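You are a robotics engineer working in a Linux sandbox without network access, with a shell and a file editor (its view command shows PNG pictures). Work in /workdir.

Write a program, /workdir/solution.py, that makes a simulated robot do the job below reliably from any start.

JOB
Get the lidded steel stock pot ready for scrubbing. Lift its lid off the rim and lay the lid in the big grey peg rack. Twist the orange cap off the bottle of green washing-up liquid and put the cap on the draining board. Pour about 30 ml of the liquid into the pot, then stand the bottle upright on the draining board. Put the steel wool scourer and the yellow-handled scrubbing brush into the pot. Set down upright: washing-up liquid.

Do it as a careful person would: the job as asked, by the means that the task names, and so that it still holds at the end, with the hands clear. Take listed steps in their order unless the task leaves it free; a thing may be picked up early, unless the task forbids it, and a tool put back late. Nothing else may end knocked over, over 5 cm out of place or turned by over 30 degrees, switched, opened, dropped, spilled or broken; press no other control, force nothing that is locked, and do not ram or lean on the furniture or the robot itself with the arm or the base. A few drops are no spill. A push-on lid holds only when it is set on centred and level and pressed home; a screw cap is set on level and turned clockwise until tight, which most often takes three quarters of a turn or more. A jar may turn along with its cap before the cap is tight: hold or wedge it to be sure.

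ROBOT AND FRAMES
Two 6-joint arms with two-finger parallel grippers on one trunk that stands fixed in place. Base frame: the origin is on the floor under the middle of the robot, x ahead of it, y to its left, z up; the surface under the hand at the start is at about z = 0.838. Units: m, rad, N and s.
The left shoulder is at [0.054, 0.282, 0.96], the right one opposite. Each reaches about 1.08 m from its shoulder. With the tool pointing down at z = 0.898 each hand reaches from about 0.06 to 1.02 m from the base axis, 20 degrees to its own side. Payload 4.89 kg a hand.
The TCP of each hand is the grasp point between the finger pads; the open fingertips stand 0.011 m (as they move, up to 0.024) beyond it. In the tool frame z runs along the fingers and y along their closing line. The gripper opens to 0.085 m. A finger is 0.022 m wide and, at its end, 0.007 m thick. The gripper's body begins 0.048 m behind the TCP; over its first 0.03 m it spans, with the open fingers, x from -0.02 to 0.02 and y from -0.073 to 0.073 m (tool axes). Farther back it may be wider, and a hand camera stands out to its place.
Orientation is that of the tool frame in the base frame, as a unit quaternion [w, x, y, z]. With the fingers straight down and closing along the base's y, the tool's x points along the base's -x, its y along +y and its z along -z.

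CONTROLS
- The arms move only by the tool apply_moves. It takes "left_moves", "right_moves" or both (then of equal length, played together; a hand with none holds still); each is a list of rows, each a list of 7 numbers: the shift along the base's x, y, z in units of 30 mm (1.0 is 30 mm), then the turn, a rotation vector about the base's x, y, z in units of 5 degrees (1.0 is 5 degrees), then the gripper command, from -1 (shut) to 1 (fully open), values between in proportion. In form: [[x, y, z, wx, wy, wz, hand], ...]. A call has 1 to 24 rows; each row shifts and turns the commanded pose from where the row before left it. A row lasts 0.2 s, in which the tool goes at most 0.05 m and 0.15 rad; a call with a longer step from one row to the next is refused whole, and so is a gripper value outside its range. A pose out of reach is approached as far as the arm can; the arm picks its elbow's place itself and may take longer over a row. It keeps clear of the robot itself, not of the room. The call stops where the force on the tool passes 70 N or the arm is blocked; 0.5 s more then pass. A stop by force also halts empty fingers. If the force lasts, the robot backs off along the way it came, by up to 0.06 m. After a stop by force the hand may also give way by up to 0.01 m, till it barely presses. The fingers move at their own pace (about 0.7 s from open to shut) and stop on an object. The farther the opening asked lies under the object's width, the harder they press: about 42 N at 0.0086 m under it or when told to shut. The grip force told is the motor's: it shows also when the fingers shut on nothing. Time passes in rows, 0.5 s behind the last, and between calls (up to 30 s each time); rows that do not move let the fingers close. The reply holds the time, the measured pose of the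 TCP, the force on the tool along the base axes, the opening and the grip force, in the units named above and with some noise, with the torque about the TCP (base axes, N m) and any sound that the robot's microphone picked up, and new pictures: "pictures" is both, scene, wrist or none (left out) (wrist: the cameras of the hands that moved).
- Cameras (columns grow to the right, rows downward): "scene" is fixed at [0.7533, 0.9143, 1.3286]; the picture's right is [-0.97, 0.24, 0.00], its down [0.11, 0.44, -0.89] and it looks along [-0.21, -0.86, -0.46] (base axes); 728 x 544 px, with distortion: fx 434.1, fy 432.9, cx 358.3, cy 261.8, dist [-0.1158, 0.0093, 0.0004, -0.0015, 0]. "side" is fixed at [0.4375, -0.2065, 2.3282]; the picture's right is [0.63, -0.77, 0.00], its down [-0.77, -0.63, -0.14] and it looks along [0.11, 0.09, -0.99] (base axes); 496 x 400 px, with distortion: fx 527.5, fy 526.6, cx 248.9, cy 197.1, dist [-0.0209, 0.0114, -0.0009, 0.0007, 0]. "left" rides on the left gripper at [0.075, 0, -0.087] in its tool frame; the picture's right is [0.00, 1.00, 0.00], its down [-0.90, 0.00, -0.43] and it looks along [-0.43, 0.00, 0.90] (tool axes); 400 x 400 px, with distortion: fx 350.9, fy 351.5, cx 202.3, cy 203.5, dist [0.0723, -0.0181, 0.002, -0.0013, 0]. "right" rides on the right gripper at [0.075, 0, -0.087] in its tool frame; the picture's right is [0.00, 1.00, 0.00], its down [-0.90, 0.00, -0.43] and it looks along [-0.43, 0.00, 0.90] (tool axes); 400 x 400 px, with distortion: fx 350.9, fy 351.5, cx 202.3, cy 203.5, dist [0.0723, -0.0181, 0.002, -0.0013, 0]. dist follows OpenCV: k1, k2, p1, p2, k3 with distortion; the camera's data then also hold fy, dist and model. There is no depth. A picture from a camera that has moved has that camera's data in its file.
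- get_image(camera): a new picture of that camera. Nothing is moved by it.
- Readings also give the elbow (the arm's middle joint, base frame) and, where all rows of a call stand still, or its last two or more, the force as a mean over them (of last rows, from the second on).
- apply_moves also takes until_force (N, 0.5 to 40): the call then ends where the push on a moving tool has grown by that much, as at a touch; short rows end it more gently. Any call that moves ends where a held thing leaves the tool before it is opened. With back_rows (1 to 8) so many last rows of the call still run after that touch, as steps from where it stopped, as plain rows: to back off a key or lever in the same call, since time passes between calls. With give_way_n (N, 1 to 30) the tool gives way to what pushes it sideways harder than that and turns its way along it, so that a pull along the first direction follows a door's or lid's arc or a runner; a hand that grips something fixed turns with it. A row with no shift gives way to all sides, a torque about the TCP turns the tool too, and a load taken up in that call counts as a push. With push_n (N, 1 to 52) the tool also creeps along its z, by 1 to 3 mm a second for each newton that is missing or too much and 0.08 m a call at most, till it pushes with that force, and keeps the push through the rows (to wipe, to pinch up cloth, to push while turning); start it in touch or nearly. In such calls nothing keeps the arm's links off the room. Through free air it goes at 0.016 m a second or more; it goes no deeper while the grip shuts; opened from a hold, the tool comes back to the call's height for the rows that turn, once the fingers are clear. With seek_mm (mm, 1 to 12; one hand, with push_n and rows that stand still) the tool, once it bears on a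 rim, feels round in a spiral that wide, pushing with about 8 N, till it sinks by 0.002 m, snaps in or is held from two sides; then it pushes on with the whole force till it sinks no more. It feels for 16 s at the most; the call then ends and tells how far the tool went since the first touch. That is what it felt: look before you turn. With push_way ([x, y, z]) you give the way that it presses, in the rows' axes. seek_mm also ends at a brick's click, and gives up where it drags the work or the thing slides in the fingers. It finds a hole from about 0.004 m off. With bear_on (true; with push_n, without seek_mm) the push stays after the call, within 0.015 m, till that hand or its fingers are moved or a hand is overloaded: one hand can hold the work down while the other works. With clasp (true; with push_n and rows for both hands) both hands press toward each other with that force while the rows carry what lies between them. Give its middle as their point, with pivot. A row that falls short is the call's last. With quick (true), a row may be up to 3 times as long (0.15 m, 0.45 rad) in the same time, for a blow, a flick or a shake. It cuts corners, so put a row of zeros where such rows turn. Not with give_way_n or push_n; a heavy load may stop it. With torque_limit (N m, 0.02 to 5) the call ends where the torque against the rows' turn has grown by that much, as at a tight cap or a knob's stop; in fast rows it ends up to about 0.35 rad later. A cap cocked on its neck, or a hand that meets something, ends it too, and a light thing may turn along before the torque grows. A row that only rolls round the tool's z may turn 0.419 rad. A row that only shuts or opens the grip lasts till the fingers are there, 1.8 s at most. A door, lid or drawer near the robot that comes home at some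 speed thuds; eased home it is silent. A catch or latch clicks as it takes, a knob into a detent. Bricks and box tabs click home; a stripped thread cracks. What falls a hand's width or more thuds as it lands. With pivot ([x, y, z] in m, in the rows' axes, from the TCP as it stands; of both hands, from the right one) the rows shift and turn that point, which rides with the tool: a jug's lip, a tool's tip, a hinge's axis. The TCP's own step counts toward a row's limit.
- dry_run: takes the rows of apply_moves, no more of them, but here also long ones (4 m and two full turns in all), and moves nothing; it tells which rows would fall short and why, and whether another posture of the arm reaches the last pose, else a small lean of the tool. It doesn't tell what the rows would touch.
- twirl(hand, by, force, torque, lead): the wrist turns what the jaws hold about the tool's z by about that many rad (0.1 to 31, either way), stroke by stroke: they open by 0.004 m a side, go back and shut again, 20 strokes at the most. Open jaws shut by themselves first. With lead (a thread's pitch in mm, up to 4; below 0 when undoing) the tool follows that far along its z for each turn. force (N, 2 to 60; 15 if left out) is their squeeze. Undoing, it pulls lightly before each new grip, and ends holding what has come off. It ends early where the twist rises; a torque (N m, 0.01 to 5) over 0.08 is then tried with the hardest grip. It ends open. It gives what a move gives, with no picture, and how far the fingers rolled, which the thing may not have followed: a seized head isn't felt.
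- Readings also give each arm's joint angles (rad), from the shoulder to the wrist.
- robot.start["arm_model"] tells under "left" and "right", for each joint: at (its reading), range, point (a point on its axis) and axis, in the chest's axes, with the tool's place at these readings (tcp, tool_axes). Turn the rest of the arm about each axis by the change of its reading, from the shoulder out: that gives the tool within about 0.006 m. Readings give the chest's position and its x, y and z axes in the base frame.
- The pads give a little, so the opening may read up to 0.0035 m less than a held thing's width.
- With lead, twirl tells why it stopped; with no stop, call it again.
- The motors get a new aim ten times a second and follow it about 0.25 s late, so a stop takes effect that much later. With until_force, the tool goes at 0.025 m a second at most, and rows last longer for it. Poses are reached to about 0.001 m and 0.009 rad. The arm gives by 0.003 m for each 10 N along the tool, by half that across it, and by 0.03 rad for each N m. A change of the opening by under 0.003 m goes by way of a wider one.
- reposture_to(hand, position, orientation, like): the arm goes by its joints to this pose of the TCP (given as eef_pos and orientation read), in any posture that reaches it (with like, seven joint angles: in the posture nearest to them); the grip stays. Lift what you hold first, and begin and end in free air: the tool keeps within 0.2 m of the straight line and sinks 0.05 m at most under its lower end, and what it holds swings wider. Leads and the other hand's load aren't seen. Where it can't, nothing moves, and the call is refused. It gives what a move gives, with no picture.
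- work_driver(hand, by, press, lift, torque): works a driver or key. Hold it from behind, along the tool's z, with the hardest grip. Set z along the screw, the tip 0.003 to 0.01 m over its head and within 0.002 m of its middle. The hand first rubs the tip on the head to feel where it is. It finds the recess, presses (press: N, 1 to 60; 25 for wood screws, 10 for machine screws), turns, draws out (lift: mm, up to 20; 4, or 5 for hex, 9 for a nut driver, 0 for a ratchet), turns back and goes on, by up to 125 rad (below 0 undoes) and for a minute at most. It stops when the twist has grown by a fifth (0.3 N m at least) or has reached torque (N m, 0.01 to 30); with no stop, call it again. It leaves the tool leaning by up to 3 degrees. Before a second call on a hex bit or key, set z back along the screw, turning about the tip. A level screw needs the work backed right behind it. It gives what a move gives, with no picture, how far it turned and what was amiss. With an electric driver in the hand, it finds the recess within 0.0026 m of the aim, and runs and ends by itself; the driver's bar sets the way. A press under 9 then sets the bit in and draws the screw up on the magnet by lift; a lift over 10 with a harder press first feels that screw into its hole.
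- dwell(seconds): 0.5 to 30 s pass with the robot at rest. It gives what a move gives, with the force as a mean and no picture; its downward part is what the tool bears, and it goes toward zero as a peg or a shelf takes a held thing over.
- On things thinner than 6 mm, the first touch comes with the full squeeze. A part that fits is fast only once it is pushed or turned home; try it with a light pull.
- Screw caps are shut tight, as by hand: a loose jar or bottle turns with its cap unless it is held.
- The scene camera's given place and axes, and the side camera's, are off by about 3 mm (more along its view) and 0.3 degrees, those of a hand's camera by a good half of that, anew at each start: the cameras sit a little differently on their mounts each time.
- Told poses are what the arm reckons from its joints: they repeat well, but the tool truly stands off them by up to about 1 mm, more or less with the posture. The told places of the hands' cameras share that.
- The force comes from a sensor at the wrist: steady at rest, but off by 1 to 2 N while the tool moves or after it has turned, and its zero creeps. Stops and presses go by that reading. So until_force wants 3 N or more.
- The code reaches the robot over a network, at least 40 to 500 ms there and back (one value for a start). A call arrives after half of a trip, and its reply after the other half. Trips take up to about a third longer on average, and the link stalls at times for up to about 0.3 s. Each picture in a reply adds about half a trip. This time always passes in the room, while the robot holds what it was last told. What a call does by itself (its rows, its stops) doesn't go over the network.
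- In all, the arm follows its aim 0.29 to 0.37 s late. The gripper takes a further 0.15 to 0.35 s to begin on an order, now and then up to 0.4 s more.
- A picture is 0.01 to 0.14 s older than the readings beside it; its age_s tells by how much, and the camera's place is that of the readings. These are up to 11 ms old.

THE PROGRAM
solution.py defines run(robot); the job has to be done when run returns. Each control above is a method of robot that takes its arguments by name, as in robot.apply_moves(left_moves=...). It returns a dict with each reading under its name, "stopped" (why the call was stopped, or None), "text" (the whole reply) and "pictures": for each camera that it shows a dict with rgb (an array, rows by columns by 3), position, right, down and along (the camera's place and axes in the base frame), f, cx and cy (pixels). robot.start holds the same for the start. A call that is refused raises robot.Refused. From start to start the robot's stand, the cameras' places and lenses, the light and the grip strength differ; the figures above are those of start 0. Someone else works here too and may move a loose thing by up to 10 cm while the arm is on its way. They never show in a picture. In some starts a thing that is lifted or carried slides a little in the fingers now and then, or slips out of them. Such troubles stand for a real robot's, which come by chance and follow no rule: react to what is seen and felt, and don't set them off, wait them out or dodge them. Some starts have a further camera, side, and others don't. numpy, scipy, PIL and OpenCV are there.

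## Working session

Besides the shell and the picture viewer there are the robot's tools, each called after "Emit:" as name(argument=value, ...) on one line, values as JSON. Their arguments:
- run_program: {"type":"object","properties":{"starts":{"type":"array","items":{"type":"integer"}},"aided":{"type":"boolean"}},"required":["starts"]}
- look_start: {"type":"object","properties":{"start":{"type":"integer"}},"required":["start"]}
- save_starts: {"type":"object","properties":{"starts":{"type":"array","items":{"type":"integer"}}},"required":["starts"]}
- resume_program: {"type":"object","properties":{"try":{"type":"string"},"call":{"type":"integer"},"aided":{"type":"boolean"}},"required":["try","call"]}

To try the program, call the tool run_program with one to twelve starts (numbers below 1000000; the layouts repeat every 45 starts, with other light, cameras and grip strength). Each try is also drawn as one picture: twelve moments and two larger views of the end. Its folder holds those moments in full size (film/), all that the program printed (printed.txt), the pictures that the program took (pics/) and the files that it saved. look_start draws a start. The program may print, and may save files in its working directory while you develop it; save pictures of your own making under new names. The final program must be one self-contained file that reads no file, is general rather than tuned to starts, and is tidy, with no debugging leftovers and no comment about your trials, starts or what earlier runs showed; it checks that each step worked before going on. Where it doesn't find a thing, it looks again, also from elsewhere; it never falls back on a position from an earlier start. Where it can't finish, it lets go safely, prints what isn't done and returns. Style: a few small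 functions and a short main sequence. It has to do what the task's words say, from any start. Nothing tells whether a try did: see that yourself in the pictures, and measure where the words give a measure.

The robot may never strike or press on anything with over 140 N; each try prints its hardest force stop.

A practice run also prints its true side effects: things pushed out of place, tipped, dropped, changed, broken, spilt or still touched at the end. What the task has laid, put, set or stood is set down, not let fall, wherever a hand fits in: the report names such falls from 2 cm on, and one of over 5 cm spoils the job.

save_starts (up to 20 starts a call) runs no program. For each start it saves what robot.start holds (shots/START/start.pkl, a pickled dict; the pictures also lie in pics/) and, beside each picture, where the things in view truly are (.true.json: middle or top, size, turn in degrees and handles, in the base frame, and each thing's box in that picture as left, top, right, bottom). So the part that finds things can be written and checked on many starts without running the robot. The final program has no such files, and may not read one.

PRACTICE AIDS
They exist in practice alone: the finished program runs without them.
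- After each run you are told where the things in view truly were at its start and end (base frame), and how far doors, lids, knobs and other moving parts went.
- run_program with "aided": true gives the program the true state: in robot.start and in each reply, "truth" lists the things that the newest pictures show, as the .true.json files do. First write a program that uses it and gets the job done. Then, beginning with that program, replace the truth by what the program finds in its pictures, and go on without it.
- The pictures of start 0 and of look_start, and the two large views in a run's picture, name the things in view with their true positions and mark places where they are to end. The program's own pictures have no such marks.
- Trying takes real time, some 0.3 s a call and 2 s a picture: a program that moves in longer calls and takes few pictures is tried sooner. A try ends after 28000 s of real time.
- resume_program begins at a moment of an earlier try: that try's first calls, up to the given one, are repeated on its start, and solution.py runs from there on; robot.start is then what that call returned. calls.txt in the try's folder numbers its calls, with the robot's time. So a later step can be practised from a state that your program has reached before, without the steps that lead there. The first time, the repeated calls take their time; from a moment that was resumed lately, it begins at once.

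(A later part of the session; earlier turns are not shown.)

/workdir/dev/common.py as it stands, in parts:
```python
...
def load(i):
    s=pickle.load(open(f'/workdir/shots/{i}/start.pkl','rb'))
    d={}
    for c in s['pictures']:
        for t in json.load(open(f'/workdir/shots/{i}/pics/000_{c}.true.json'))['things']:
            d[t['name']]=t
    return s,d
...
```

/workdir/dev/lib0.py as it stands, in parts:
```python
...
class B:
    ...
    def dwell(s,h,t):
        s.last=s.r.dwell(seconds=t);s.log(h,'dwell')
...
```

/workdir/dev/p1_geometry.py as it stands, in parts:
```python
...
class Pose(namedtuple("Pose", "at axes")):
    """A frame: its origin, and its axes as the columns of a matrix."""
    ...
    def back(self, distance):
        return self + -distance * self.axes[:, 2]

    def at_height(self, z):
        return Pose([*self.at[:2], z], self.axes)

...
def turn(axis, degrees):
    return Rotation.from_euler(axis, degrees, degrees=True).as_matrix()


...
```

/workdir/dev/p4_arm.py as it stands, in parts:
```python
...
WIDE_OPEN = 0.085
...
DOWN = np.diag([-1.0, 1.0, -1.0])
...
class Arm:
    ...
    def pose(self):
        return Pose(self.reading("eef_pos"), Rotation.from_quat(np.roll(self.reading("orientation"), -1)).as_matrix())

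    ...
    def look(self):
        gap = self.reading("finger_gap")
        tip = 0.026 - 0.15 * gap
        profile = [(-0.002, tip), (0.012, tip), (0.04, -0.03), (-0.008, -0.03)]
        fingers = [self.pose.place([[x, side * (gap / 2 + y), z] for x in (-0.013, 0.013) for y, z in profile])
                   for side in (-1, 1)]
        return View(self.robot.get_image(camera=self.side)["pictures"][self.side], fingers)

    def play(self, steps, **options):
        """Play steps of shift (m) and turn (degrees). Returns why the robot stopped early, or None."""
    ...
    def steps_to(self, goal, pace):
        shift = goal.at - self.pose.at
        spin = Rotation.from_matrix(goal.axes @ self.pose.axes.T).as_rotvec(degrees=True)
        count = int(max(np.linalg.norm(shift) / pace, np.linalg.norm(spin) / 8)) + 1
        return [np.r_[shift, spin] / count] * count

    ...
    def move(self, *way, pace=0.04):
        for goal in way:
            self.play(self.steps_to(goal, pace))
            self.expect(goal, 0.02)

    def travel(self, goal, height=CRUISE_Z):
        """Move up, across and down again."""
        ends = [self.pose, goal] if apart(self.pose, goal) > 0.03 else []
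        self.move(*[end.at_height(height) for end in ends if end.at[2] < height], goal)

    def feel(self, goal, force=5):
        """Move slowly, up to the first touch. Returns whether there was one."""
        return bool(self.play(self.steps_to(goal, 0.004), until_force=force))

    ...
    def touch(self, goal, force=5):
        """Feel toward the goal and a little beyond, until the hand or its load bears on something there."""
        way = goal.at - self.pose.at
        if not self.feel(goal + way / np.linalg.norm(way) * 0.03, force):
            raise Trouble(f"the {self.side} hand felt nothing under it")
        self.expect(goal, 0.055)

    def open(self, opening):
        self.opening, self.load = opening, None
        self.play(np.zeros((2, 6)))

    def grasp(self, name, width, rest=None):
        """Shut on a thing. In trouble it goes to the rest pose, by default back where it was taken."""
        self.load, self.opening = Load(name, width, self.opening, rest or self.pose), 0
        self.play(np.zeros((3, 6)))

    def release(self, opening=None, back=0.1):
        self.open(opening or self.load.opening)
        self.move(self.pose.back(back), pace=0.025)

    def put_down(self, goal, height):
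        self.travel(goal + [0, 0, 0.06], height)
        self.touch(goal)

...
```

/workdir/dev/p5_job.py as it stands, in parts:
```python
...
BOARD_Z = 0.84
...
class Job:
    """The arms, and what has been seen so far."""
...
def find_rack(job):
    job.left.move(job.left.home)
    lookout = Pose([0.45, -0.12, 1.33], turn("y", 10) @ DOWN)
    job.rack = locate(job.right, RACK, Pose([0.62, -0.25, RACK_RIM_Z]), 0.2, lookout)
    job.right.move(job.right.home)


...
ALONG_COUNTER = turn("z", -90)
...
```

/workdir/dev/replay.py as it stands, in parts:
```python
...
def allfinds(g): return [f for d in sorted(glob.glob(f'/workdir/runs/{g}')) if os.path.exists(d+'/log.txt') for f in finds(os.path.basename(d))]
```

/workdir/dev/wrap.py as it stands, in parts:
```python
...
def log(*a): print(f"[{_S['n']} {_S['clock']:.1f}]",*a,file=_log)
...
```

View /tmp/z.png

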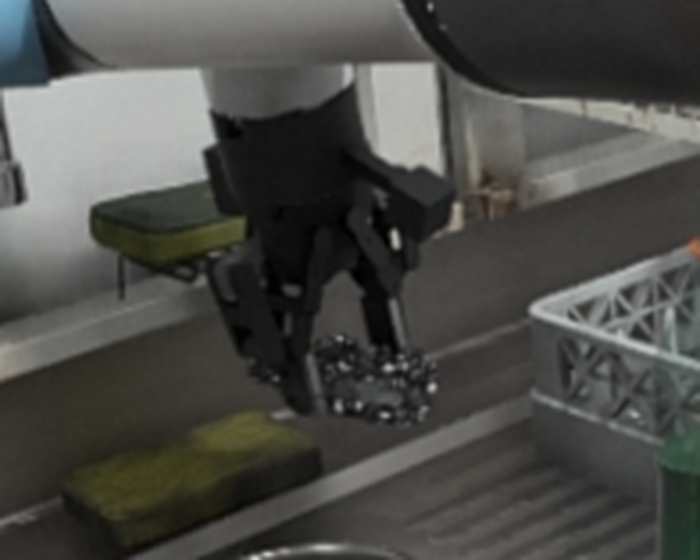

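```bash
cd /workdir/dev && for f in kin.py drop.py plan.py pos.py dry.py mk.sh lg replay.py off.py; do echo "--- $f"; cat $f; done; python3 -c "
import pickle,json
s=pickle.load(open('/workdir/shots/0/start.pkl','rb'))
print(json.dumps(s['arm_model']['left']))
print([ (t['name'],t.get('size')) for t in json.load(open(__import__('glob').glob('/workdir/shots/0/**/*scene.true.json',recursive=True)[0]))])
"
```

```text
--- kin.py
import numpy as np, pickle
from scipy.spatial.transform import Rotation as Rot
M=pickle.load(open('/workdir/shots/0/start.pkl','rb'))['arm_model']
CH=np.array([0,0,0.96])
def fk(h,q):
    m=M[h];R=np.eye(3);t=np.zeros(3);pts=[];axs=[]
    for i in range(7):
        a=np.array(m['axis'][i]);p=np.array(m['point'][i])
        pts.append(R@p+t+CH);axs.append(R@a)
        if np.linalg.norm(a)<.5: continue
        r=Rot.from_rotvec(a/np.linalg.norm(a)*(q[i]-m['at'][i])).as_matrix()
        t=t+R@(p-r@p);R=R@r
    return R@np.array(m['tcp'])+t+CH,R@np.array(m['tool_axes']).T,np.array(pts),np.array(axs)
def ik(h,p,R,q):
    q=np.array(q,float)
    for _ in range(60):
        P,Q,pts,axs=fk(h,q)
        e=np.r_[p-P,Rot.from_matrix(R@Q.T).as_rotvec()]
        if np.linalg.norm(e)<1e-5: break
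        J=np.vstack([np.cross(axs,P-pts).T,axs.T])
        dq=J.T@np.linalg.solve(J@J.T+1e-5*np.eye(6),e)
        q+=dq*min(1,0.3/np.abs(dq).max())
    return q,np.linalg.norm(e)
def follow(h,q,p,R,n=20):
    P,Q,_,_=fk(h,q);rv=Rot.from_matrix(R@Q.T).as_rotvec()
    for s in np.linspace(0,1,n+1)[1:]:
        q,e=ik(h,P+s*(np.array(p)-P),Rot.from_rotvec(s*rv).as_matrix()@Q,q)
    return q,e
def frame(z,x):
    z=np.array(z,float);z/=np.linalg.norm(z);x=np.array(x,float);x-=z*(x@z);x/=np.linalg.norm(x)
    return np.stack([x,np.cross(z,x),z],1)
def rot(ax,deg): return Rot.from_euler(ax,deg,degrees=True).as_matrix()
DOWN=np.diag([-1.,1,-1])
def show(h,name,q,e):
    P,Q,pts,_=fk(h,q);r=np.array(M[h]['range'])
    print(name,h,'q',np.round(q[[0,1,3,4,5,6]],2),'OK' if np.all(q>=r[:,0])&np.all(q<=r[:,1])&(e<1e-3) else 'BAD','elbow',np.round(pts[3],2),'w1',np.round(pts[4],2),'w2',np.round(pts[5],2),'w3',np.round(P-Q[:,2]*0.242,2),'cam',np.round(P+Q@[.075,0,-.087],2))
--- drop.py
import pickle
_N=None
def _which(robot):
    for i in range(20):
        if np.allclose(_POS[i],robot.start['left_eef_pos'],atol=2e-3): return i
_play=Arm.play;_cnt={}
def _play2(self,steps,**k):
    if self.load:
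        key=(self.load.name,self.side[0]);n=_cnt[key]=_cnt.get(key,-1)+1
        for nm,sd,at,frac in _PLAN.get(_N,()):
            if key==(nm,sd) and n==at:
                j=int(len(steps)*frac);log('INJECT DROP',key)
                if j: _play(self,steps[:j],**k)
                load=self.load;self.open(min(.085,self.reading('finger_gap')+.012));self.load,self.opening=load,0
                return _play(self,np.zeros((3,6)))
    return _play(self,steps,**k)
Arm.play=_play2
_run2=run
def run(robot):
    global _N
    _N=_which(robot);log('START',_N,_PLAN.get(_N))
    STEPS[:]=[s for i,s in enumerate(STEPS) if i not in _SKIP.get(_N,())]
    _run2(robot)
--- plan.py
_PLAN={3:[('lid','l',1,1),('brush','r',2,.6)],8:[('brush','r',2,1),('scourer','l',1,.4)],9:[('bottle','l',2,.5),('brush','l',1,.5)],13:[('brush','r',3,.5),('scourer','l',2,1)],11:[('cap','r',5,.8),('brush','r',5,.8)]}
_SKIP={3:(2,3),8:(2,3),13:(2,3),11:(3,)}
--- pos.py
_POS=[[0.4939, 0.2653, 1.2234], [0.4054, 0.2456, 1.2706], [0.3469, 0.1747, 1.2846], [0.4474, 0.1568, 1.2341], [0.3929, 0.2659, 1.2777], [0.4721, 0.302, 1.2183], [0.4191, 0.2231, 1.2538], [0.3827, 0.28, 1.3032], [0.3477, 0.1728, 1.3003], [0.4984, 0.2563, 1.2221], [0.447, 0.3381, 1.2731], [0.3465, 0.1745, 1.3134], [0.511, 0.2302, 1.2152], [0.4715, 0.3034, 1.2129], [0.4837, 0.2833, 1.2191], [0.354, 0.1596, 1.3214], [0.3812, 0.2817, 1.3038], [0.3534, 0.16, 1.2899], [0.3667, 0.127, 1.2587], [0.4068, 0.2442, 1.2809]]
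--- dry.py
READY_TILT=20
def tip(arm,mouth,ml): _S['dry']=30
_ll2=liquid_level
def liquid_level(v,b): return _ll2(v,b)-_S.get('dry',0)/ML_PER_METRE
_mv=Arm.move
def _move(self,*way,**k):
    if self.load and self.load.name=='bottle' and len(way)==2 and not _S.get('dry'): way=way[:1]
    return _mv(self,*way,**k)
Arm.move=_move
--- mk.sh
#!/bin/bash
cd /workdir/dev; cat p1_geometry.py p2_pictures.py p3_things.py p4_arm.py p5_job.py "$@" > ../solution.py; python -m py_compile ../solution.py; wc -l ../solution.py
--- lg
#!/bin/bash
# lg run from to
sed -n "/== $2/,/== $3/p" /workdir/runs/$1/log.txt | grep -v 'TRUE.*\(dish\|tap\|soap\|swing\|lamp\|sponge\|basket\|cutlery\)' | sed 's/stopped in row//; s/the force on the tool changed by as much as was asked.*/TOUCH/; s/; the commanded.*measured one//; s/ cpu .*//' | cut -c1-220
--- replay.py
"""pairs each FIND log line with its picture, and refits offline"""
from off import *
import re,sys
def finds(run):
    d=f'/workdir/runs/{run}';pics=[p for p in sorted(glob.glob(d+'/pics/*.png')) if '/000_' not in p]
    L=open(d+'/log.txt').read().split('\n');moves={int(m[1]) for l in L if (m:=re.match(r'\[(\d+) [\d.]+\] (mv|dwell|twirl)',l))}
    last=max(int(m[1]) for l in L if (m:=re.match(r'\[(\d+) ',l)))
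    idx=dict(zip([n for n in range(1,last+1) if n not in moves],pics));gap={'l':.085,'r':.085};W={}
    for l in L:
        if m:=re.match(r'\[\d+ [\d.]+\] \w+ (\w) .* gap ([\d.-]+)',l): gap[m[1]]=float(m[2])
        if m:=re.match(r'\[(\d+) ([\d.]+)\]\s+TRUE (.*) \[(.*)\] (\S+) (\S+)',l): W[m[3]]=(np.array(eval(m[4])),float(m[5]),float(m[6]))
        if m:=re.match(r'\[(\d+) [\d.]+\] FIND (.*) (ok|MISS) (\S+) \[(.*)\] yaw (\S+) tilt (\S+)',l):
            f=idx[int(m[1])];cam=f.split('_')[-1][0]
            yield dict(n=int(m[1]),name=m[2],ok=m[3]=='ok',m=float(m[4]),pose=Pose(np.array(m[5].split(),float),turn('z',float(m[6]))),tilt=float(m[7]),file=f,cam=cam,gap=gap.get(cam,0),W=dict(W),run=run)
def allfinds(g): return [f for d in sorted(glob.glob(f'/workdir/runs/{g}')) if os.path.exists(d+'/log.txt') for f in finds(os.path.basename(d))]
--- off.py
from common import *
import time,itertools
exec(open('/workdir/dev/p1_geometry.py').read()+open('/workdir/dev/p2_pictures.py').read()+open('/workdir/dev/p3_things.py').read())
Colour=namedtuple('Colour','hue spread saturation value')
CAM=Pose([.075,0,-.087],np.array([[0,1,0],[-.902,0,-.432],[-.432,0,.902]]).T)
def fingers(tool,gap):
    return [tool.place([[x,s*(gap/2+y),z] for x in(-.013,.013) for y,z in ((-.002,.026-gap*.15),(.012,.026-gap*.15),(.04,-.03),(-.008,-.03))]) for s in(-1,1)]
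def mk(c,gap=.085,hand=True):
    v=View(c)
    if hand and c['rgb'].shape[0]==400==c['rgb'].shape[1]:
        t=v.pose@CAM.inverse();v=View(c,fingers(t,gap));v.tool=t
    v.name=c.get('name','');return v
def draw(v,edges=(),masks=(),t=''):
    im=(np.clip(v.rgb,0,1)*255).astype(np.uint8);im[~v.seen]=im[~v.seen]//2+np.array([0,0,60],np.uint8)
    for m,col in zip(masks,[(255,0,255),(0,255,255),(255,0,0)]):
        cs,_=cv2.findContours(m.astype(np.uint8),cv2.RETR_LIST,cv2.CHAIN_APPROX_NONE);cv2.drawContours(im,cs,-1,col,1)
    for e in edges:
        for u in v.pixels(e): cv2.circle(im,tuple(int(x) for x in np.round(u)),1,(255,0,0),-1)
    return label(im,t or v.name)
DY=[0,.1,.05]
def P(run,n): return pic(glob.glob(f'/workdir/runs/{run}/pics/{n}*.png')[0])
def Q(s,n,run='010',ref=1):
    """picture of start s that corresponds (by order) to picture n of the reference start"""
    f=lambda k:[p for p in sorted(glob.glob(f'/workdir/runs/{run}_start{k}/pics/*.png')) if '/000_' not in p]
    i=[os.path.basename(p)[:3] for p in f(ref)].index(n);c=pic(f(s)[i]);c['name']=f'{s}/{n}';return c
{"at": [0.04695, -0.10123, 0.0, 1.45997, 1.35961, 1.5708, 0.04677], "range": [[-2.96706, 2.96706], [-1.65806, 1.95477], [0.0, 0.0], [0.03491, 2.86234], [-1.15192, 4.76475], [-2.96706, 2.96706], [-3.05433, 3.05433]], "point": [[0.06, 0.42, 0.0], [0.0535, 0.2822, 0.0], [0.0535, 0.2822, 0.0], [0.0168, 0.415, 0.4228], [0.3996, 0.397, 0.5053], [0.3936, 0.2702, 0.5053], [0.4936, 0.2655, 0.4054]], "axis": [[0.0, 0.0, -1.0], [0.047, 0.9989, 0.0], [0.0, 0.0, 0.0], [0.047, 0.9989, 0.0], [-0.047, -0.9989, 0.0], [0.9989, -0.047, 0.0009], [-0.0009, 0.0, 1.0]], "slides": [false, false, false, false, false, false, false], "tcp": [0.4937, 0.2655, 0.2634], "tool_axes": [[-1.0, 0.0002, -0.0009], [0.0002, 1.0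, 0.0], [0.0009, 0.0, -1.0]]}Traceback (most recent call last):
  File "<string>", line 5, in <module>
    print([ (t['name'],t.get('size')) for t in json.load(open(__import__('glob').glob('/workdir/shots/0/**/*scene.true.json',recursive=True)[0]))])
             ~^^^^^^^^
TypeError: string indices must be integers, not 'str'
```

```bash
cd /workdir/dev && cat common.py; cat > t22.py <<'E'
from replay import *
F=[f for f in allfinds('01[345]*') if f['name']=='scourer' and f['ok'] and f['pose'].at[2]>.8]
print(len(F))
import collections
R=collections.defaultdict(list)
for f in F:
    t=f['W']['steel wool scourer'];R[f['run']].append(f"({(f['pose'].at[0]-t[0][0])*1e3:+.0f},{(f['pose'].at[1]-t[0][1])*1e3:+.0f},{f['pose'].yaw-t[1]:+.0f})")
for k,v in R.items(): print(k,*v)
import pickle;pickle.dump([(f['file'],f['W']['steel wool scourer']) for f in F],open('/tmp/sc.pkl','wb'))
E
python3 t22.py; python3 -c "
import json,glob
d=json.load(open(glob.glob('/workdir/shots/0/**/*scene.true.json',recursive=True)[0]))
for k,v in d.items():
    if isinstance(v,list):
        for t in v: print(t if 'scourer' in str(t) else '',end='')
"
```

```text
import pickle, json, numpy as np, cv2, os
def load(i):
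    s=pickle.load(open(f'/workdir/shots/{i}/start.pkl','rb'))
    d={}
    for c in s['pictures']:
        for t in json.load(open(f'/workdir/shots/{i}/pics/000_{c}.true.json'))['things']:
            d[t['name']]=t
    return s,d
def sheet(ims, cols, path, scale=1.0):
    h=max(i.shape[0] for i in ims); w=max(i.shape[1] for i in ims)
    rows=(len(ims)+cols-1)//cols
    S=np.zeros((rows*h,cols*w,3),np.uint8)
    for k,i in enumerate(ims):
        S[(k//cols)*h:(k//cols)*h+i.shape[0],(k%cols)*w:(k%cols)*w+i.shape[1]]=i
    if scale!=1: S=cv2.resize(S,None,fx=scale,fy=scale,interpolation=cv2.INTER_AREA if scale<1 else cv2.INTER_CUBIC)
    cv2.imwrite(path,S[:,:,::-1])
def label(im,t):
    im=np.ascontiguousarray(im).copy()
    cv2.putText(im,str(t),(5,20),cv2.FONT_HERSHEY_SIMPLEX,0.6,(0,0,0),3)
    cv2.putText(im,str(t),(5,20),cv2.FONT_HERSHEY_SIMPLEX,0.6,(255,255,0),1)
    return im
def project(cam,P):
    P=np.atleast_2d(np.asarray(P,float))-cam['position']
    x=P@np.asarray(cam['right']);y=P@np.asarray(cam['down']);z=P@np.asarray(cam['along'])
    x=x/z;y=y/z;k1,k2,p1,p2,k3=cam.get('dist',[0]*5);r=x*x+y*y
    g=1+k1*r+k2*r*r+k3*r**3
    xd=x*g+2*p1*x*y+p2*(r+2*x*x);yd=y*g+p1*(r+2*y*y)+2*p2*x*y
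    return np.stack([cam['f']*xd+cam['cx'],cam.get('fy',cam['f'])*yd+cam['cy']],1)
def rays(cam,uv):
    K=np.array([[cam['f'],0,cam['cx']],[0,cam.get('fy',cam['f']),cam['cy']],[0,0,1]])
    n=cv2.undistortPoints(np.asarray(uv,float).reshape(-1,1,2),K,np.asarray(cam.get('dist',[0]*5),float)).reshape(-1,2)
    d=n[:,:1]*np.asarray(cam['right'])+n[:,1:]*np.asarray(cam['down'])+np.asarray(cam['along'])
    return d/np.linalg.norm(d,axis=1,keepdims=True)
def onplane(cam,uv,z,ax=2):
    d=rays(cam,uv);p=np.asarray(cam['position'])
    return p+d*((z-p[ax])/d[:,ax])[:,None]
def tri(obs):
    A=np.zeros((3,3));b=np.zeros(3)
    for cam,uv in obs:
        d=rays(cam,uv)[0];M=np.eye(3)-np.outer(d,d);A+=M;b+=M@np.asarray(cam['position'])
    return np.linalg.solve(A,b)
def crop(cam,P,r,size=400):
    u,v=project(cam,P)[0];d=np.linalg.norm(np.asarray(P)-cam['position']);h=r/d*cam['f']
    s=size/(2*h);M=np.array([[s,0,size/2-s*u],[0,s,size/2-s*v]])
    return cv2.warpAffine(cam['rgb'],M,(size,size),flags=cv2.INTER_CUBIC)
def gridded(im,s=2,step=50,box=None):
    x0,y0,x1,y1=box or (0,0,im.shape[1],im.shape[0])
    M=np.array([[s,0,-s*x0],[0,s,-s*y0]],float)
    o=cv2.warpAffine(im,M,(int(s*(x1-x0)),int(s*(y1-y0))),flags=cv2.INTER_CUBIC)
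    for x in range((x0+step-1)//step*step,x1,step):
        for y in range((y0+step-1)//step*step,y1,step):
            cv2.drawMarker(o,(int(s*(x-x0)),int(s*(y-y0))),(255,0,0),cv2.MARKER_CROSS,7,1)
        cv2.putText(o,str(x),(int(s*(x-x0))-10,12),0,0.4,(255,0,0),1)
    for y in range((y0+step-1)//step*step,y1,step):
        cv2.putText(o,str(y),(2,int(s*(y-y0))+4),0,0.4,(255,0,0),1)
    return o
import glob
def pic(path):
    c=json.load(open(path[:-4]+'.json'))
    c={k:(np.array(v) if isinstance(v,list) else v) for k,v in c.items()}
    c['rgb']=np.ascontiguousarray(cv2.imread(path)[:,:,::-1]);c['name']=os.path.basename(path)[:-4];c['path']=path
    t=path[:-4]+'.true.json'
    if os.path.exists(t): c['truth']={x['name']:x for x in json.load(open(t))['things']}
    return c
def pics(run,pat='*'):
    return [pic(p) for p in sorted(glob.glob(f'/workdir/runs/{run}*/pics/{pat}.png')) if os.path.exists(p[:-4]+'.json')]
def ortho(cam,o,a,b,res,n):
    U,V=np.meshgrid(np.arange(n[0])*res,np.arange(n[1])*res)
    P=np.array(o)+U[...,None]*np.array(a)+V[...,None]*np.array(b)
    uv=project(cam,P.reshape(-1,3)).reshape(*U.shape,2).astype(np.float32)
    return cv2.remap(cam['rgb'],uv[...,0],uv[...,1],cv2.INTER_CUBIC)
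np.set_printoptions(precision=4,suppress=True,linewidth=200)
61
013_start1 (-16,-1,-30) (+4,+3,-4) (+4,+3,-0) (+4,+4,+1)
013_start10 (+23,+8,-37) (+1,-3,-3) (+6,+2,+1) (+1,+2,+1)
013_start12 (-11,-1,-22) (-1,+8,+7) (-6,-2,-21)
013_start2 (-13,-1,-24) (-13,-0,-22) (-7,+1,-22)
013_start9 (-12,+1,-25) (+5,+6,+0) (+4,+7,-5) (+3,+6,-1)
014_start1 (-3,+0,+8) (-13,-2,-23) (-6,+4,-16)
014_start12 (-11,-2,-24) (+5,+3,-3) (+4,+3,+0) (+5,+3,-2)
014_start13 (-12,-2,-21) (-14,-1,-21) (-6,+3,-16)
014_start8 (-11,-2,-24) (+5,+4,+4) (+6,+3,+1) (+5,+4,-0)
015_start110 (-4,+2,+7) (-0,-1,+4) (-4,-1,+4)
015_start111 (-2,-0,+0) (+4,+2,+1) (+4,+3,+1)
015_start112 (-2,+3,+4) (-0,+5,-3) (+0,+5,-4)
015_start113 (+2,-1,+4) (+7,+0,+5) (+8,+0,+5)
015_start114 (+1,+2,+6) (+5,+4,+1) (+5,+5,+1)
015_start115 (-2,+2,+7) (+3,+2,-1) (-6,-1,-1)
015_start116 (-3,+3,+9) (+1,+7,-3) (+1,+7,-3)
015_start117 (-1,+2,+9) (+1,+1,+3) (-0,+1,+11)
015_start118 (-0,+3,+3) (+3,+6,+2) (+11,-1,-3) (-8,-0,-0) (-8,-1,-1)
{'name': 'steel wool scourer', 'centre': [0.8, 0.01, 0.854], 'size': [0.112, 0.066, 0.029], 'yaw': 0.0, 'tilt': 0, 'foot_top_z': [0.84, 0.869], 'box': [214, 262, 276, 287]}
```

```bash
cd /workdir/dev && cat > e9.py <<'E'

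def T(n='steel wool scourer'):
    t=_LAST[n];return Pose(t['centre'],turn('z',t['yaw']))
_LAST={}
_truth0=_truth
def _truth(r):
    for t in r.get('truth',[]):
        _LAST[t['name']]=t
        if 'scourer' in t['name']: log('   sc',t['centre'],t['yaw'],t['tilt'])
    _truth0(r)
def _run(robot):
    job=Job(robot);left=job.left
    if robot.start.get('clock',1)!=0:
        left.reply=robot.dwell(seconds=.5) if 'left_eef_pos' not in robot.start else robot.start
        log('at',left.pose.at,(left.pose@Pose(axes=DOWN)).yaw)
        job.pot=Pose([.60,.365,.746])
        left.grasp("scourer", 0.064)
        lifted = left.pose.back(0.12).at_height(BOARD_Z + 0.15)
        left.move(lifted, lifted + [0, 0.1, 0], pace=0.025)
        robot.get_image(camera='scene');time.sleep(.1)
        left.move(Pose([.60,.315,.985],turn("x", -12) @ turn("y", 5) @ DOWN))
        return
    find_rack(job)
    left.travel(Pose(T().at+[0,0,.14],DOWN),1.13)
    for lean,dy,z in ((0,.004,.862),(-3,.003,.862)):
        left.open(WIDE_OPEN);log('GRIP',lean,dy,z)
        g=Pose((T()+[0,dy,0]).at_height(z).at,turn('x',lean)@DOWN)
        left.move(g.back(.07));left.feel(g+[0,0,-.02],4);left.move(left.pose+[0,0,.007]);left.grasp('s',.064);left.move(left.pose+[0,0,.03]);left.look();left.touch(left.load.rest);left.release(back=.07)
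    for shift,push in (([-.04,-.04,0],6),([.04,.04,0],6),([.04,-.04,0],10),([-.04,.04,0],10)):
        log('DRAG',shift,push);left.open(0)
        top=Pose(T().at+[0,0,.035],ALONG_COUNTER@DOWN)
        left.move(left.pose.at_height(1.0),top.at_height(1.0));left.put_down(top,1.0)
        left.play(left.steps_to(left.pose+shift,.006),push_n=push);left.look()
    left.move(left.pose.at_height(1.0))
E
./mk.sh wrap.py e9.py
```

```text
875 ../solution.py
```

Emit:
run_program(starts=[0,1,2], aided=true)

```text
start 0: the program crashed; ended at 9 s after 5 calls; force stops 0; side effects: none; picture: runs/017_start0/film.png
truly, at the start (base frame, m): stock pot lid middle [0.596, 0.313, 0.768], turned -90.0 degrees; grey peg rack top [0.634, -0.316, 0.852], turned -90.0 degrees; washing-up liquid middle [0.63, 0.01, 0.96], turned -90.0 degrees; stock pot middle [0.604, 0.317, 0.65], turned 0.0 degrees; draining board top [0.64, -0.25, 0.84], turned -90.0 degrees; steel wool scourer middle [0.8, 0.01, 0.854], turned 0.0 degrees; scrubbing brush middle [0.76, -0.417, 0.967], turned -90.0 degrees; lid middle [0.63, 0.01, 1.071], turned -90.0 degrees
truly, at the end (base frame, m): stock pot lid middle [0.596, 0.313, 0.768], turned -90.0 degrees; grey peg rack top [0.634, -0.316, 0.852], turned -90.0 degrees; washing-up liquid middle [0.63, 0.01, 0.96], turned -90.0 degrees; stock pot middle [0.604, 0.317, 0.65], turned 0.0 degrees; draining board top [0.64, -0.25, 0.84], turned -90.0 degrees; steel wool scourer middle [0.8, 0.01, 0.854], turned 0.0 degrees; scrubbing brush middle [0.76, -0.417, 0.967], turned -90.0 degrees; lid middle [0.63, 0.01, 1.071], turned -90.0 degrees; green-backed sponge middle [0.988, 0.065, 1.025]; white cutlery cup middle [0.993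, 0.238, 1.336], turned -90.0 degrees; worn yellow sponge middle [0.982, 0.126, 0.862]; swing spout middle [0.927, 0.408, 1.15], turned to 0.0 degrees (shut 0.0, open 125.0); soap button middle [0.966, 0.406, 1.203], slid to -0.0 (shut 0.0, open 0.012); lower wire basket middle [0.908, -0.372, 1.112], turned -90.0 degrees
truly, parts that move: swing spout turns from 0 (shut) to 125 (open) degrees: 0 at the start, 0 to 0 on the way, 0 at the end; soap button slides from 0 (shut) to 12 (open) mm: -0 at the start, -0 to -0 on the way, -0 at the end
Traceback (most recent call last):
  File "solution.py", line 840, in run
    try: _run(_Proxy(robot))
         ~~~~^^^^^^^^^^^^^^^
  File "solution.py", line 865, in _run
    left.travel(Pose(T().at+[0,0,.14],DOWN),1.13)
    ~~~~~~~~~~~^^^^^^^^^^^^^^^^^^^^^^^^^^^^^^^^^^
  File "solution.py", line 346, in travel
    self.move(*[end.at_height(height) for end in ends if end.at[2] < height], goal)
    ~~~~~~~~~^^^^^^^^^^^^^^^^^^^^^^^^^^^^^^^^^^^^^^^^^^^^^^^^^^^^^^^^^^^^^^^^^^^^^^
  File "solution.py", line 341, in move
    self.expect(goal, 0.02)
    ~~~~~~~~~~~^^^^^^^^^^^^
  File "solution.py", line 336, in expect
    raise Trouble(f"the {self.side} hand fell short: {self.reply['stopped'] or 'out of reach'}")
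<run_path>.Trouble: the left hand fell short: out of reach

start 1: the program ran to its end; ended at 112 s after 55 calls; force stops 0; side effects: none; picture: runs/017_start1/film.png
truly, at the start (base frame, m): stock pot lid middle [0.596, 0.413, 0.768], turned -90.0 degrees; grey peg rack top [0.634, -0.216, 0.852], turned -90.0 degrees; washing-up liquid middle [0.63, 0.11, 0.96], turned -90.0 degrees; stock pot middle [0.604, 0.417, 0.65], turned 0.0 degrees; draining board top [0.64, -0.15, 0.84], turned -90.0 degrees; steel wool scourer middle [0.8, 0.11, 0.854], turned 0.0 degrees; scrubbing brush middle [0.76, -0.317, 0.967], turned -90.0 degrees; lid middle [0.63, 0.11, 1.071], turned -90.0 degrees; grey peg rack middle [0.634, -0.216, 0.891], turned -90.0 degrees
truly, at the end (base frame, m): stock pot lid middle [0.596, 0.413, 0.768], turned -90.0 degrees; grey peg rack top [0.634, -0.216, 0.852], turned -90.0 degrees; washing-up liquid middle [0.63, 0.11, 0.96], turned -90.0 degrees; stock pot middle [0.604, 0.417, 0.65], turned 0.0 degrees; draining board top [0.64, -0.15, 0.84], turned -90.0 degrees; steel wool scourer middle [0.8, 0.115, 0.854], turned 1.0 degrees; scrubbing brush middle [0.76, -0.317, 0.967], turned -90.0 degrees; lid middle [0.63, 0.11, 1.071], turned -90.0 degrees; green-backed sponge middle [0.988, 0.165, 1.025]; worn yellow sponge middle [0.982, 0.226, 0.862]; grey peg rack middle [0.634, -0.216, 0.891], turned -90.0 degrees; lower wire basket middle [0.908, -0.272, 1.112], turned -90.0 degrees; swing spout middle [0.927, 0.508, 1.15], turned to 0.0 degrees (shut 0.0, open 125.0); white cutlery cup middle [0.993, 0.338, 1.336], turned -90.0 degrees
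truly, parts that move: swing spout turns from 0 (shut) to 125 (open) degrees: 0 at the start, 0 to 0 on the way, 0 at the end; soap button slides from 0 (shut) to 12 (open) mm: -0 at the start, -0 to -0 on the way, -0 at the end

start 2: the program ran to its end; ended at 103 s after 55 calls; force stops 0; side effects: none; picture: runs/017_start2/film.png
truly, at the start (base frame, m): stock pot lid middle [0.596, 0.363, 0.768], turned -90.0 degrees; grey peg rack top [0.634, -0.266, 0.852], turned -90.0 degrees; washing-up liquid middle [0.63, 0.06, 0.96], turned -90.0 degrees; stock pot middle [0.604, 0.367, 0.65], turned 0.0 degrees; draining board top [0.64, -0.2, 0.84], turned -90.0 degrees; steel wool scourer middle [0.8, 0.06, 0.854], turned 0.0 degrees; scrubbing brush middle [0.76, -0.367, 0.967], turned -90.0 degrees; lid middle [0.63, 0.06, 1.071], turned -90.0 degrees
truly, at the end (base frame, m): stock pot lid middle [0.596, 0.363, 0.768], turned -90.0 degrees; grey peg rack top [0.634, -0.266, 0.852], turned -90.0 degrees; washing-up liquid middle [0.63, 0.06, 0.96], turned -90.0 degrees; stock pot middle [0.604, 0.367, 0.65], turned 0.0 degrees; draining board top [0.64, -0.2, 0.84], turned -90.0 degrees; steel wool scourer middle [0.8, 0.068, 0.854], turned 1.0 degrees; scrubbing brush middle [0.76, -0.367, 0.967], turned -90.0 degrees; lid middle [0.63, 0.06, 1.071], turned -90.0 degrees; green-backed sponge middle [0.988, 0.115, 1.025]; worn yellow sponge middle [0.982, 0.176, 0.862]; grey peg rack middle [0.634, -0.266, 0.891], turned -90.0 degrees; lower wire basket middle [0.908, -0.322, 1.112], turned -90.0 degrees; swing spout middle [0.927, 0.458, 1.15], turned to 0.0 degrees (shut 0.0, open 125.0); white cutlery cup middle [0.993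, 0.288, 1.336], turned -90.0 degrees
truly, parts that move: swing spout turns from 0 (shut) to 125 (open) degrees: 0 at the start, 0 to 0 on the way, 0 at the end; soap button slides from 0 (shut) to 12 (open) mm: -0 at the start, -0 to -0 on the way, -0 at the end
```

Emit:
resume_program(try="016_start210", call=134, aided=true)

```text
start 210: the program ran to its end; ended at 258 s after 5 calls; force stops 0; side effects: steel wool is still touched; picture: runs/018_start210/film.png
truly, at the start (base frame, m): stock pot lid middle [0.596, 0.363, 0.768], turned -90.0 degrees; grey peg rack top [0.634, -0.266, 0.852], turned -90.0 degrees; washing-up liquid middle [0.63, 0.06, 0.96], turned -90.0 degrees; stock pot middle [0.604, 0.367, 0.65], turned 0.0 degrees; draining board top [0.64, -0.2, 0.84], turned -90.0 degrees; steel wool scourer middle [0.8, 0.06, 0.854], turned 0.0 degrees; scrubbing brush middle [0.76, -0.367, 0.967], turned -90.0 degrees; lid middle [0.63, 0.06, 1.071], turned -90.0 degrees
truly, at the end (base frame, m): stock pot lid middle [0.608, -0.155, 0.955], turned -91.0 degrees; grey peg rack top [0.634, -0.266, 0.852], turned -90.0 degrees; washing-up liquid middle [0.629, 0.054, 0.96], turned -95.0 degrees; stock pot middle [0.604, 0.367, 0.65], turned 0.0 degrees; draining board top [0.64, -0.2, 0.84], turned -90.0 degrees; steel wool scourer middle [0.6, 0.309, 0.969], turned -6.0 degrees; scrubbing brush middle [0.419, 0.076, 0.882], turned -90.0 degrees; lid middle [0.491, 0.057, 0.853], turned 79.0 degrees; swing spout middle [0.927, 0.458, 1.15], turned to 0.0 degrees (shut 0.0, open 125.0); worn yellow sponge middle [0.982, 0.176, 0.862]; green-backed sponge middle [0.988, 0.115, 1.025]; soap button middle [0.966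, 0.456, 1.203], slid to -0.0 (shut 0.0, open 0.012)
truly, parts that move: swing spout turns from 0 (shut) to 125 (open) degrees: 0 at the start, 0 to 0 on the way, 0 at the end; soap button slides from 0 (shut) to 12 (open) mm: -0 at the start, -0 to -0 on the way, -0 at the end; spout tap lever turns from 0 (shut) to 100 (open) degrees: 0 at the start, 0 to 0 on the way, 0 at the end; cold tap lever turns from 0 (shut) to 100 (open) degrees: 100 at the start, 100 to 100 on the way, 100 at the end; sink lamp switch turns from -5 (shut) to 5 (open) degrees: 5 at the start, 5 to 5 on the way, 5 at the end
```

```bash
cd /workdir; grep -v 'TRUE' runs/018_start210/log.txt | cut -c1-170; echo; grep -v TRUE runs/017_start2/log.txt | sed 's/stopped in row//; s/the force on the tool changed by as much as was asked.*/TOUCH/' | awk '/   sc/{k=$0; sub(/^[^s]*sc/,"",k); if(k==last) next; last=k} {print}' | cut -c1-200; tail -3 runs/017_start0/log.txt | cut -c1-300
```

```text
[0 0.0]    sc [0.8, 0.06, 0.854] 0.0 0
[0 0.0] at [0.7997 0.0595 0.8653] 9.792410434571307
[1 252.0]    sc [0.801, 0.057, 0.855] 3.0 2
[1 252.0] mv l [0.7999, 0.0595, 0.8666] F [-1.0, 0.1, 3.3] gap 0.0645  
[2 253.7]    sc [0.801, 0.074, 0.976] 4.0 3
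[2 253.7] mv l [0.7987, 0.0766, 0.9883] F [-0.1, -0.7, -0.3] gap 0.0636  
[3 256.1]    sc [0.802, 0.174, 0.975] 5.0 7
[3 256.1] mv l [0.7992, 0.1775, 0.9902] F [0.3, 0.1, -0.2] gap 0.062  
[4 256.1]    sc [0.802, 0.174, 0.975] 5.0 7
[5 258.4]    sc [0.6, 0.309, 0.969] -6.0 7
[5 258.4] mv l [0.5993, 0.3146, 0.9851] F [0.1, -0.9, 0.4] gap 0.0612  
[5 258.4] ===== end real 469

[0 0.0]    sc [0.8, 0.06, 0.854] 0.0 0
[1 2.0] mv l [0.4997, 0.3404, 1.2199] F [-0.4, -0.1, 0.3] gap 0.0851  
[2 3.5] mv r [0.4495, -0.1194, 1.3302] F [-0.2, 0.5, -0.2] gap 0.0851  
[3 3.5] FIND rack ok 0.68 [ 0.6302 -0.2668  0.942 ] yaw 0.2 tilt 0.0 cpu 0.8
[4 6.8] mv r [0.3201, -0.3297, 1.2003] F [-0.1, 0.1, 0.0] gap 0.0851  
[5 10.9] mv l [0.7954, 0.0637, 1.1294] F [0.6, 0.0, 0.0] gap 0.0851  
[6 13.5] mv l [0.8004, 0.0598, 0.9952] F [0.4, 0.1, 0.3] gap 0.0851  
[7 14.7] mv l [0.8004, 0.0598, 0.9952] F [0.2, -0.1, 0.3] gap 0.0851  
[7 14.7] GRIP 0 0.004 0.862
[8 16.0] mv l [0.8002, 0.0639, 0.9319] F [0.3, -0.1, 0.3] gap 0.0851  
[9 21.3] mv l [0.8003, 0.0641, 0.8498] F [-0.2, 0.9, 0.9] gap 0.0851 STOP  23 (left hand): TOUCH
[10 22.4] mv l [0.8001, 0.064, 0.8568] F [-0.2, 0.4, -0.9] gap 0.0851  
[11 24.4]    sc [0.8, 0.064, 0.854] 1.0 0
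[11 24.4] mv l [0.8003, 0.0643, 0.8573] F [-0.1, 0.4, 1.9] gap 0.0656  
[12 25.5]    sc [0.8, 0.064, 0.884] 1.0 0
[12 25.5] mv l [0.8005, 0.0641, 0.887] F [-0.3, 0.0, -1.0] gap 0.0656  
[14 28.6]    sc [0.8, 0.064, 0.854] 1.0 0
[14 28.6] mv l [0.8004, 0.0643, 0.8575] F [0.1, -0.3, 1.6] gap 0.0656 STOP  11 (left hand): TOUCH
[15 30.2] mv l [0.8004, 0.0643, 0.8575] F [0.6, 0.0, 0.5] gap 0.0848  
[16 31.6] mv l [0.8004, 0.0642, 0.9266] F [0.0, -0.1, -0.2] gap 0.0848  
[17 32.9] mv l [0.8004, 0.0641, 0.9269] F [-0.1, -0.1, -0.1] gap 0.0848  
[17 32.9] GRIP -3 0.003 0.862
[18 34.1] mv l [0.8001, 0.0704, 0.9327] F [0.3, -0.4, 0.3] gap 0.0848  
[19 39.5] mv l [0.8004, 0.0683, 0.8509] F [-0.2, 0.0, 1.4] gap 0.0848 STOP  23 (left hand): TOUCH
[20 40.5] mv l [0.8003, 0.0685, 0.8578] F [-0.2, 0.0, -0.4] gap 0.0848  
[21 42.5]    sc [0.8, 0.068, 0.854] 1.0 0
[21 42.5] mv l [0.8002, 0.0686, 0.8592] F [0.0, 0.7, 2.2] gap 0.0656  
[22 43.6]    sc [0.8, 0.068, 0.883] 1.0 0
[22 43.6] mv l [0.8001, 0.0689, 0.8882] F [0.1, 0.2, -0.3] gap 0.0656  
[24 46.5]    sc [0.8, 0.068, 0.854] 1.0 0
[24 46.5] mv l [0.8002, 0.0688, 0.8593] F [-0.1, 0.2, 1.8] gap 0.0656 STOP  10 (left hand): TOUCH
[25 48.2] mv l [0.8002, 0.0688, 0.8593] F [-0.1, 0.0, 0.8] gap 0.0848  
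[26 49.6] mv l [0.8, 0.0724, 0.929] F [0.1, 0.0, -0.2] gap 0.0848  
[26 49.6] DRAG [-0.04, -0.04, 0] 6
[27 52.1] mv l [0.7999, 0.0723, 0.9291] F [0.3, 0.1, 0.0] gap 0.0  
[28 53.3] mv l [0.7999, 0.0723, 0.9997] F [-0.2, -0.1, -0.2] gap 0.0  
[29 56.6] mv l [0.8, 0.0676, 0.9997] F [2.7, -3.1, 0.6] gap 0.0  
[30 57.9] mv l [0.7999, 0.0675, 0.9492] F [3.0, -3.3, 1.2] gap 0.0  
[31 62.0] mv l [0.8, 0.0675, 0.8919] F [-0.3, -0.3, 1.0] gap 0.0 STOP  17 (left hand): TOUCH
[32 64.8]    sc [0.762, 0.03, 0.854] 1.0 0
[32 64.8] mv l [0.7611, 0.0281, 0.892] F [1.2, 1.9, 5.8] gap 0.0  
[33 64.8] DRAG [0.04, 0.04, 0] 6
[34 66.3] mv l [0.761, 0.028, 0.892] F [1.5, 1.8, 5.8] gap 0.0  
[35 67.8] mv l [0.7598, 0.0285, 0.9966] F [-0.2, 0.0, -1.0] gap 0.0  
[36 68.8] mv l [0.7623, 0.0295, 0.9997] F [-0.3, 0.1, -0.8] gap 0.0  
[37 70.1] mv l [0.7622, 0.0302, 0.9491] F [0.1, 0.2, 0.0] gap 0.0  
[38 74.2] mv l [0.7621, 0.0304, 0.8919] F [-0.2, 0.0, 0.9] gap 0.0 STOP  17 (left hand): TOUCH
[39 77.0]    sc [0.8, 0.067, 0.854] 1.0 0
[39 77.0] mv l [0.8012, 0.0686, 0.8918] F [-2.5, -2.8, 8.0] gap 0.0  
[40 77.0]    sc [0.8, 0.068, 0.854] 1.0 0
[40 77.0] DRAG [0.04, -0.04, 0] 10
[41 78.5] mv l [0.8013, 0.0687, 0.8918] F [-2.8, -2.8, 8.1] gap 0.0  
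[42 80.0] mv l [0.8021, 0.0701, 0.9964] F [-0.3, -0.2, -0.8] gap 0.0  
[43 81.0] mv l [0.7997, 0.0677, 1.0009] F [0.3, -0.3, -0.2] gap 0.0  
[44 82.3] mv l [0.8006, 0.0684, 0.9489] F [-0.2, -0.5, -0.3] gap 0.0  
[45 86.4] mv l [0.8003, 0.0683, 0.892] F [0.4, -0.3, 1.1] gap 0.0 STOP  17 (left hand): TOUCH
[46 89.3]    sc [0.84, 0.029, 0.854] 1.0 0
[46 89.3] mv l [0.8405, 0.0288, 0.8919] F [-2.6, 3.1, 9.8] gap 0.0  
[47 89.3] DRAG [-0.04, 0.04, 0] 10
[48 90.8] mv l [0.8405, 0.0288, 0.8919] F [-2.4, 3.1, 10.0] gap 0.0  
[49 92.2] mv l [0.8409, 0.0282, 0.9938] F [-0.3, 0.2, -0.7] gap 0.0  
[50 93.3] mv l [0.8393, 0.0287, 1.0006] F [0.3, 0.0, -0.7] gap 0.0  
[51 94.5] mv l [0.8403, 0.0294, 0.9484] F [0.4, 0.1, 0.1] gap 0.0  
[52 98.7] mv l [0.8404, 0.0299, 0.8918] F [0.3, -0.2, 0.9] gap 0.0 STOP  17 (left hand): TOUCH
[53 101.5]    sc [0.801, 0.068, 0.854] 1.0 0
[53 101.5] mv l [0.8013, 0.0682, 0.892] F [3.4, -2.3, 10.1] gap 0.0  
[55 103.2]    sc [0.8, 0.068, 0.854] 1.0 0
[55 103.2] mv l [0.8005, 0.0695, 0.9931] F [-0.4, 0.2, -0.9] gap 0.0  
[55 103.2] ===== end real 155
[5 9.1] mv l [0.774, 0.0382, 1.136] F [-0.2, -0.1, -0.5] gap 0.0853  
[5 9.1] TROUBLE the left hand fell short: out of reach
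[5 9.1] ===== end real 17
```

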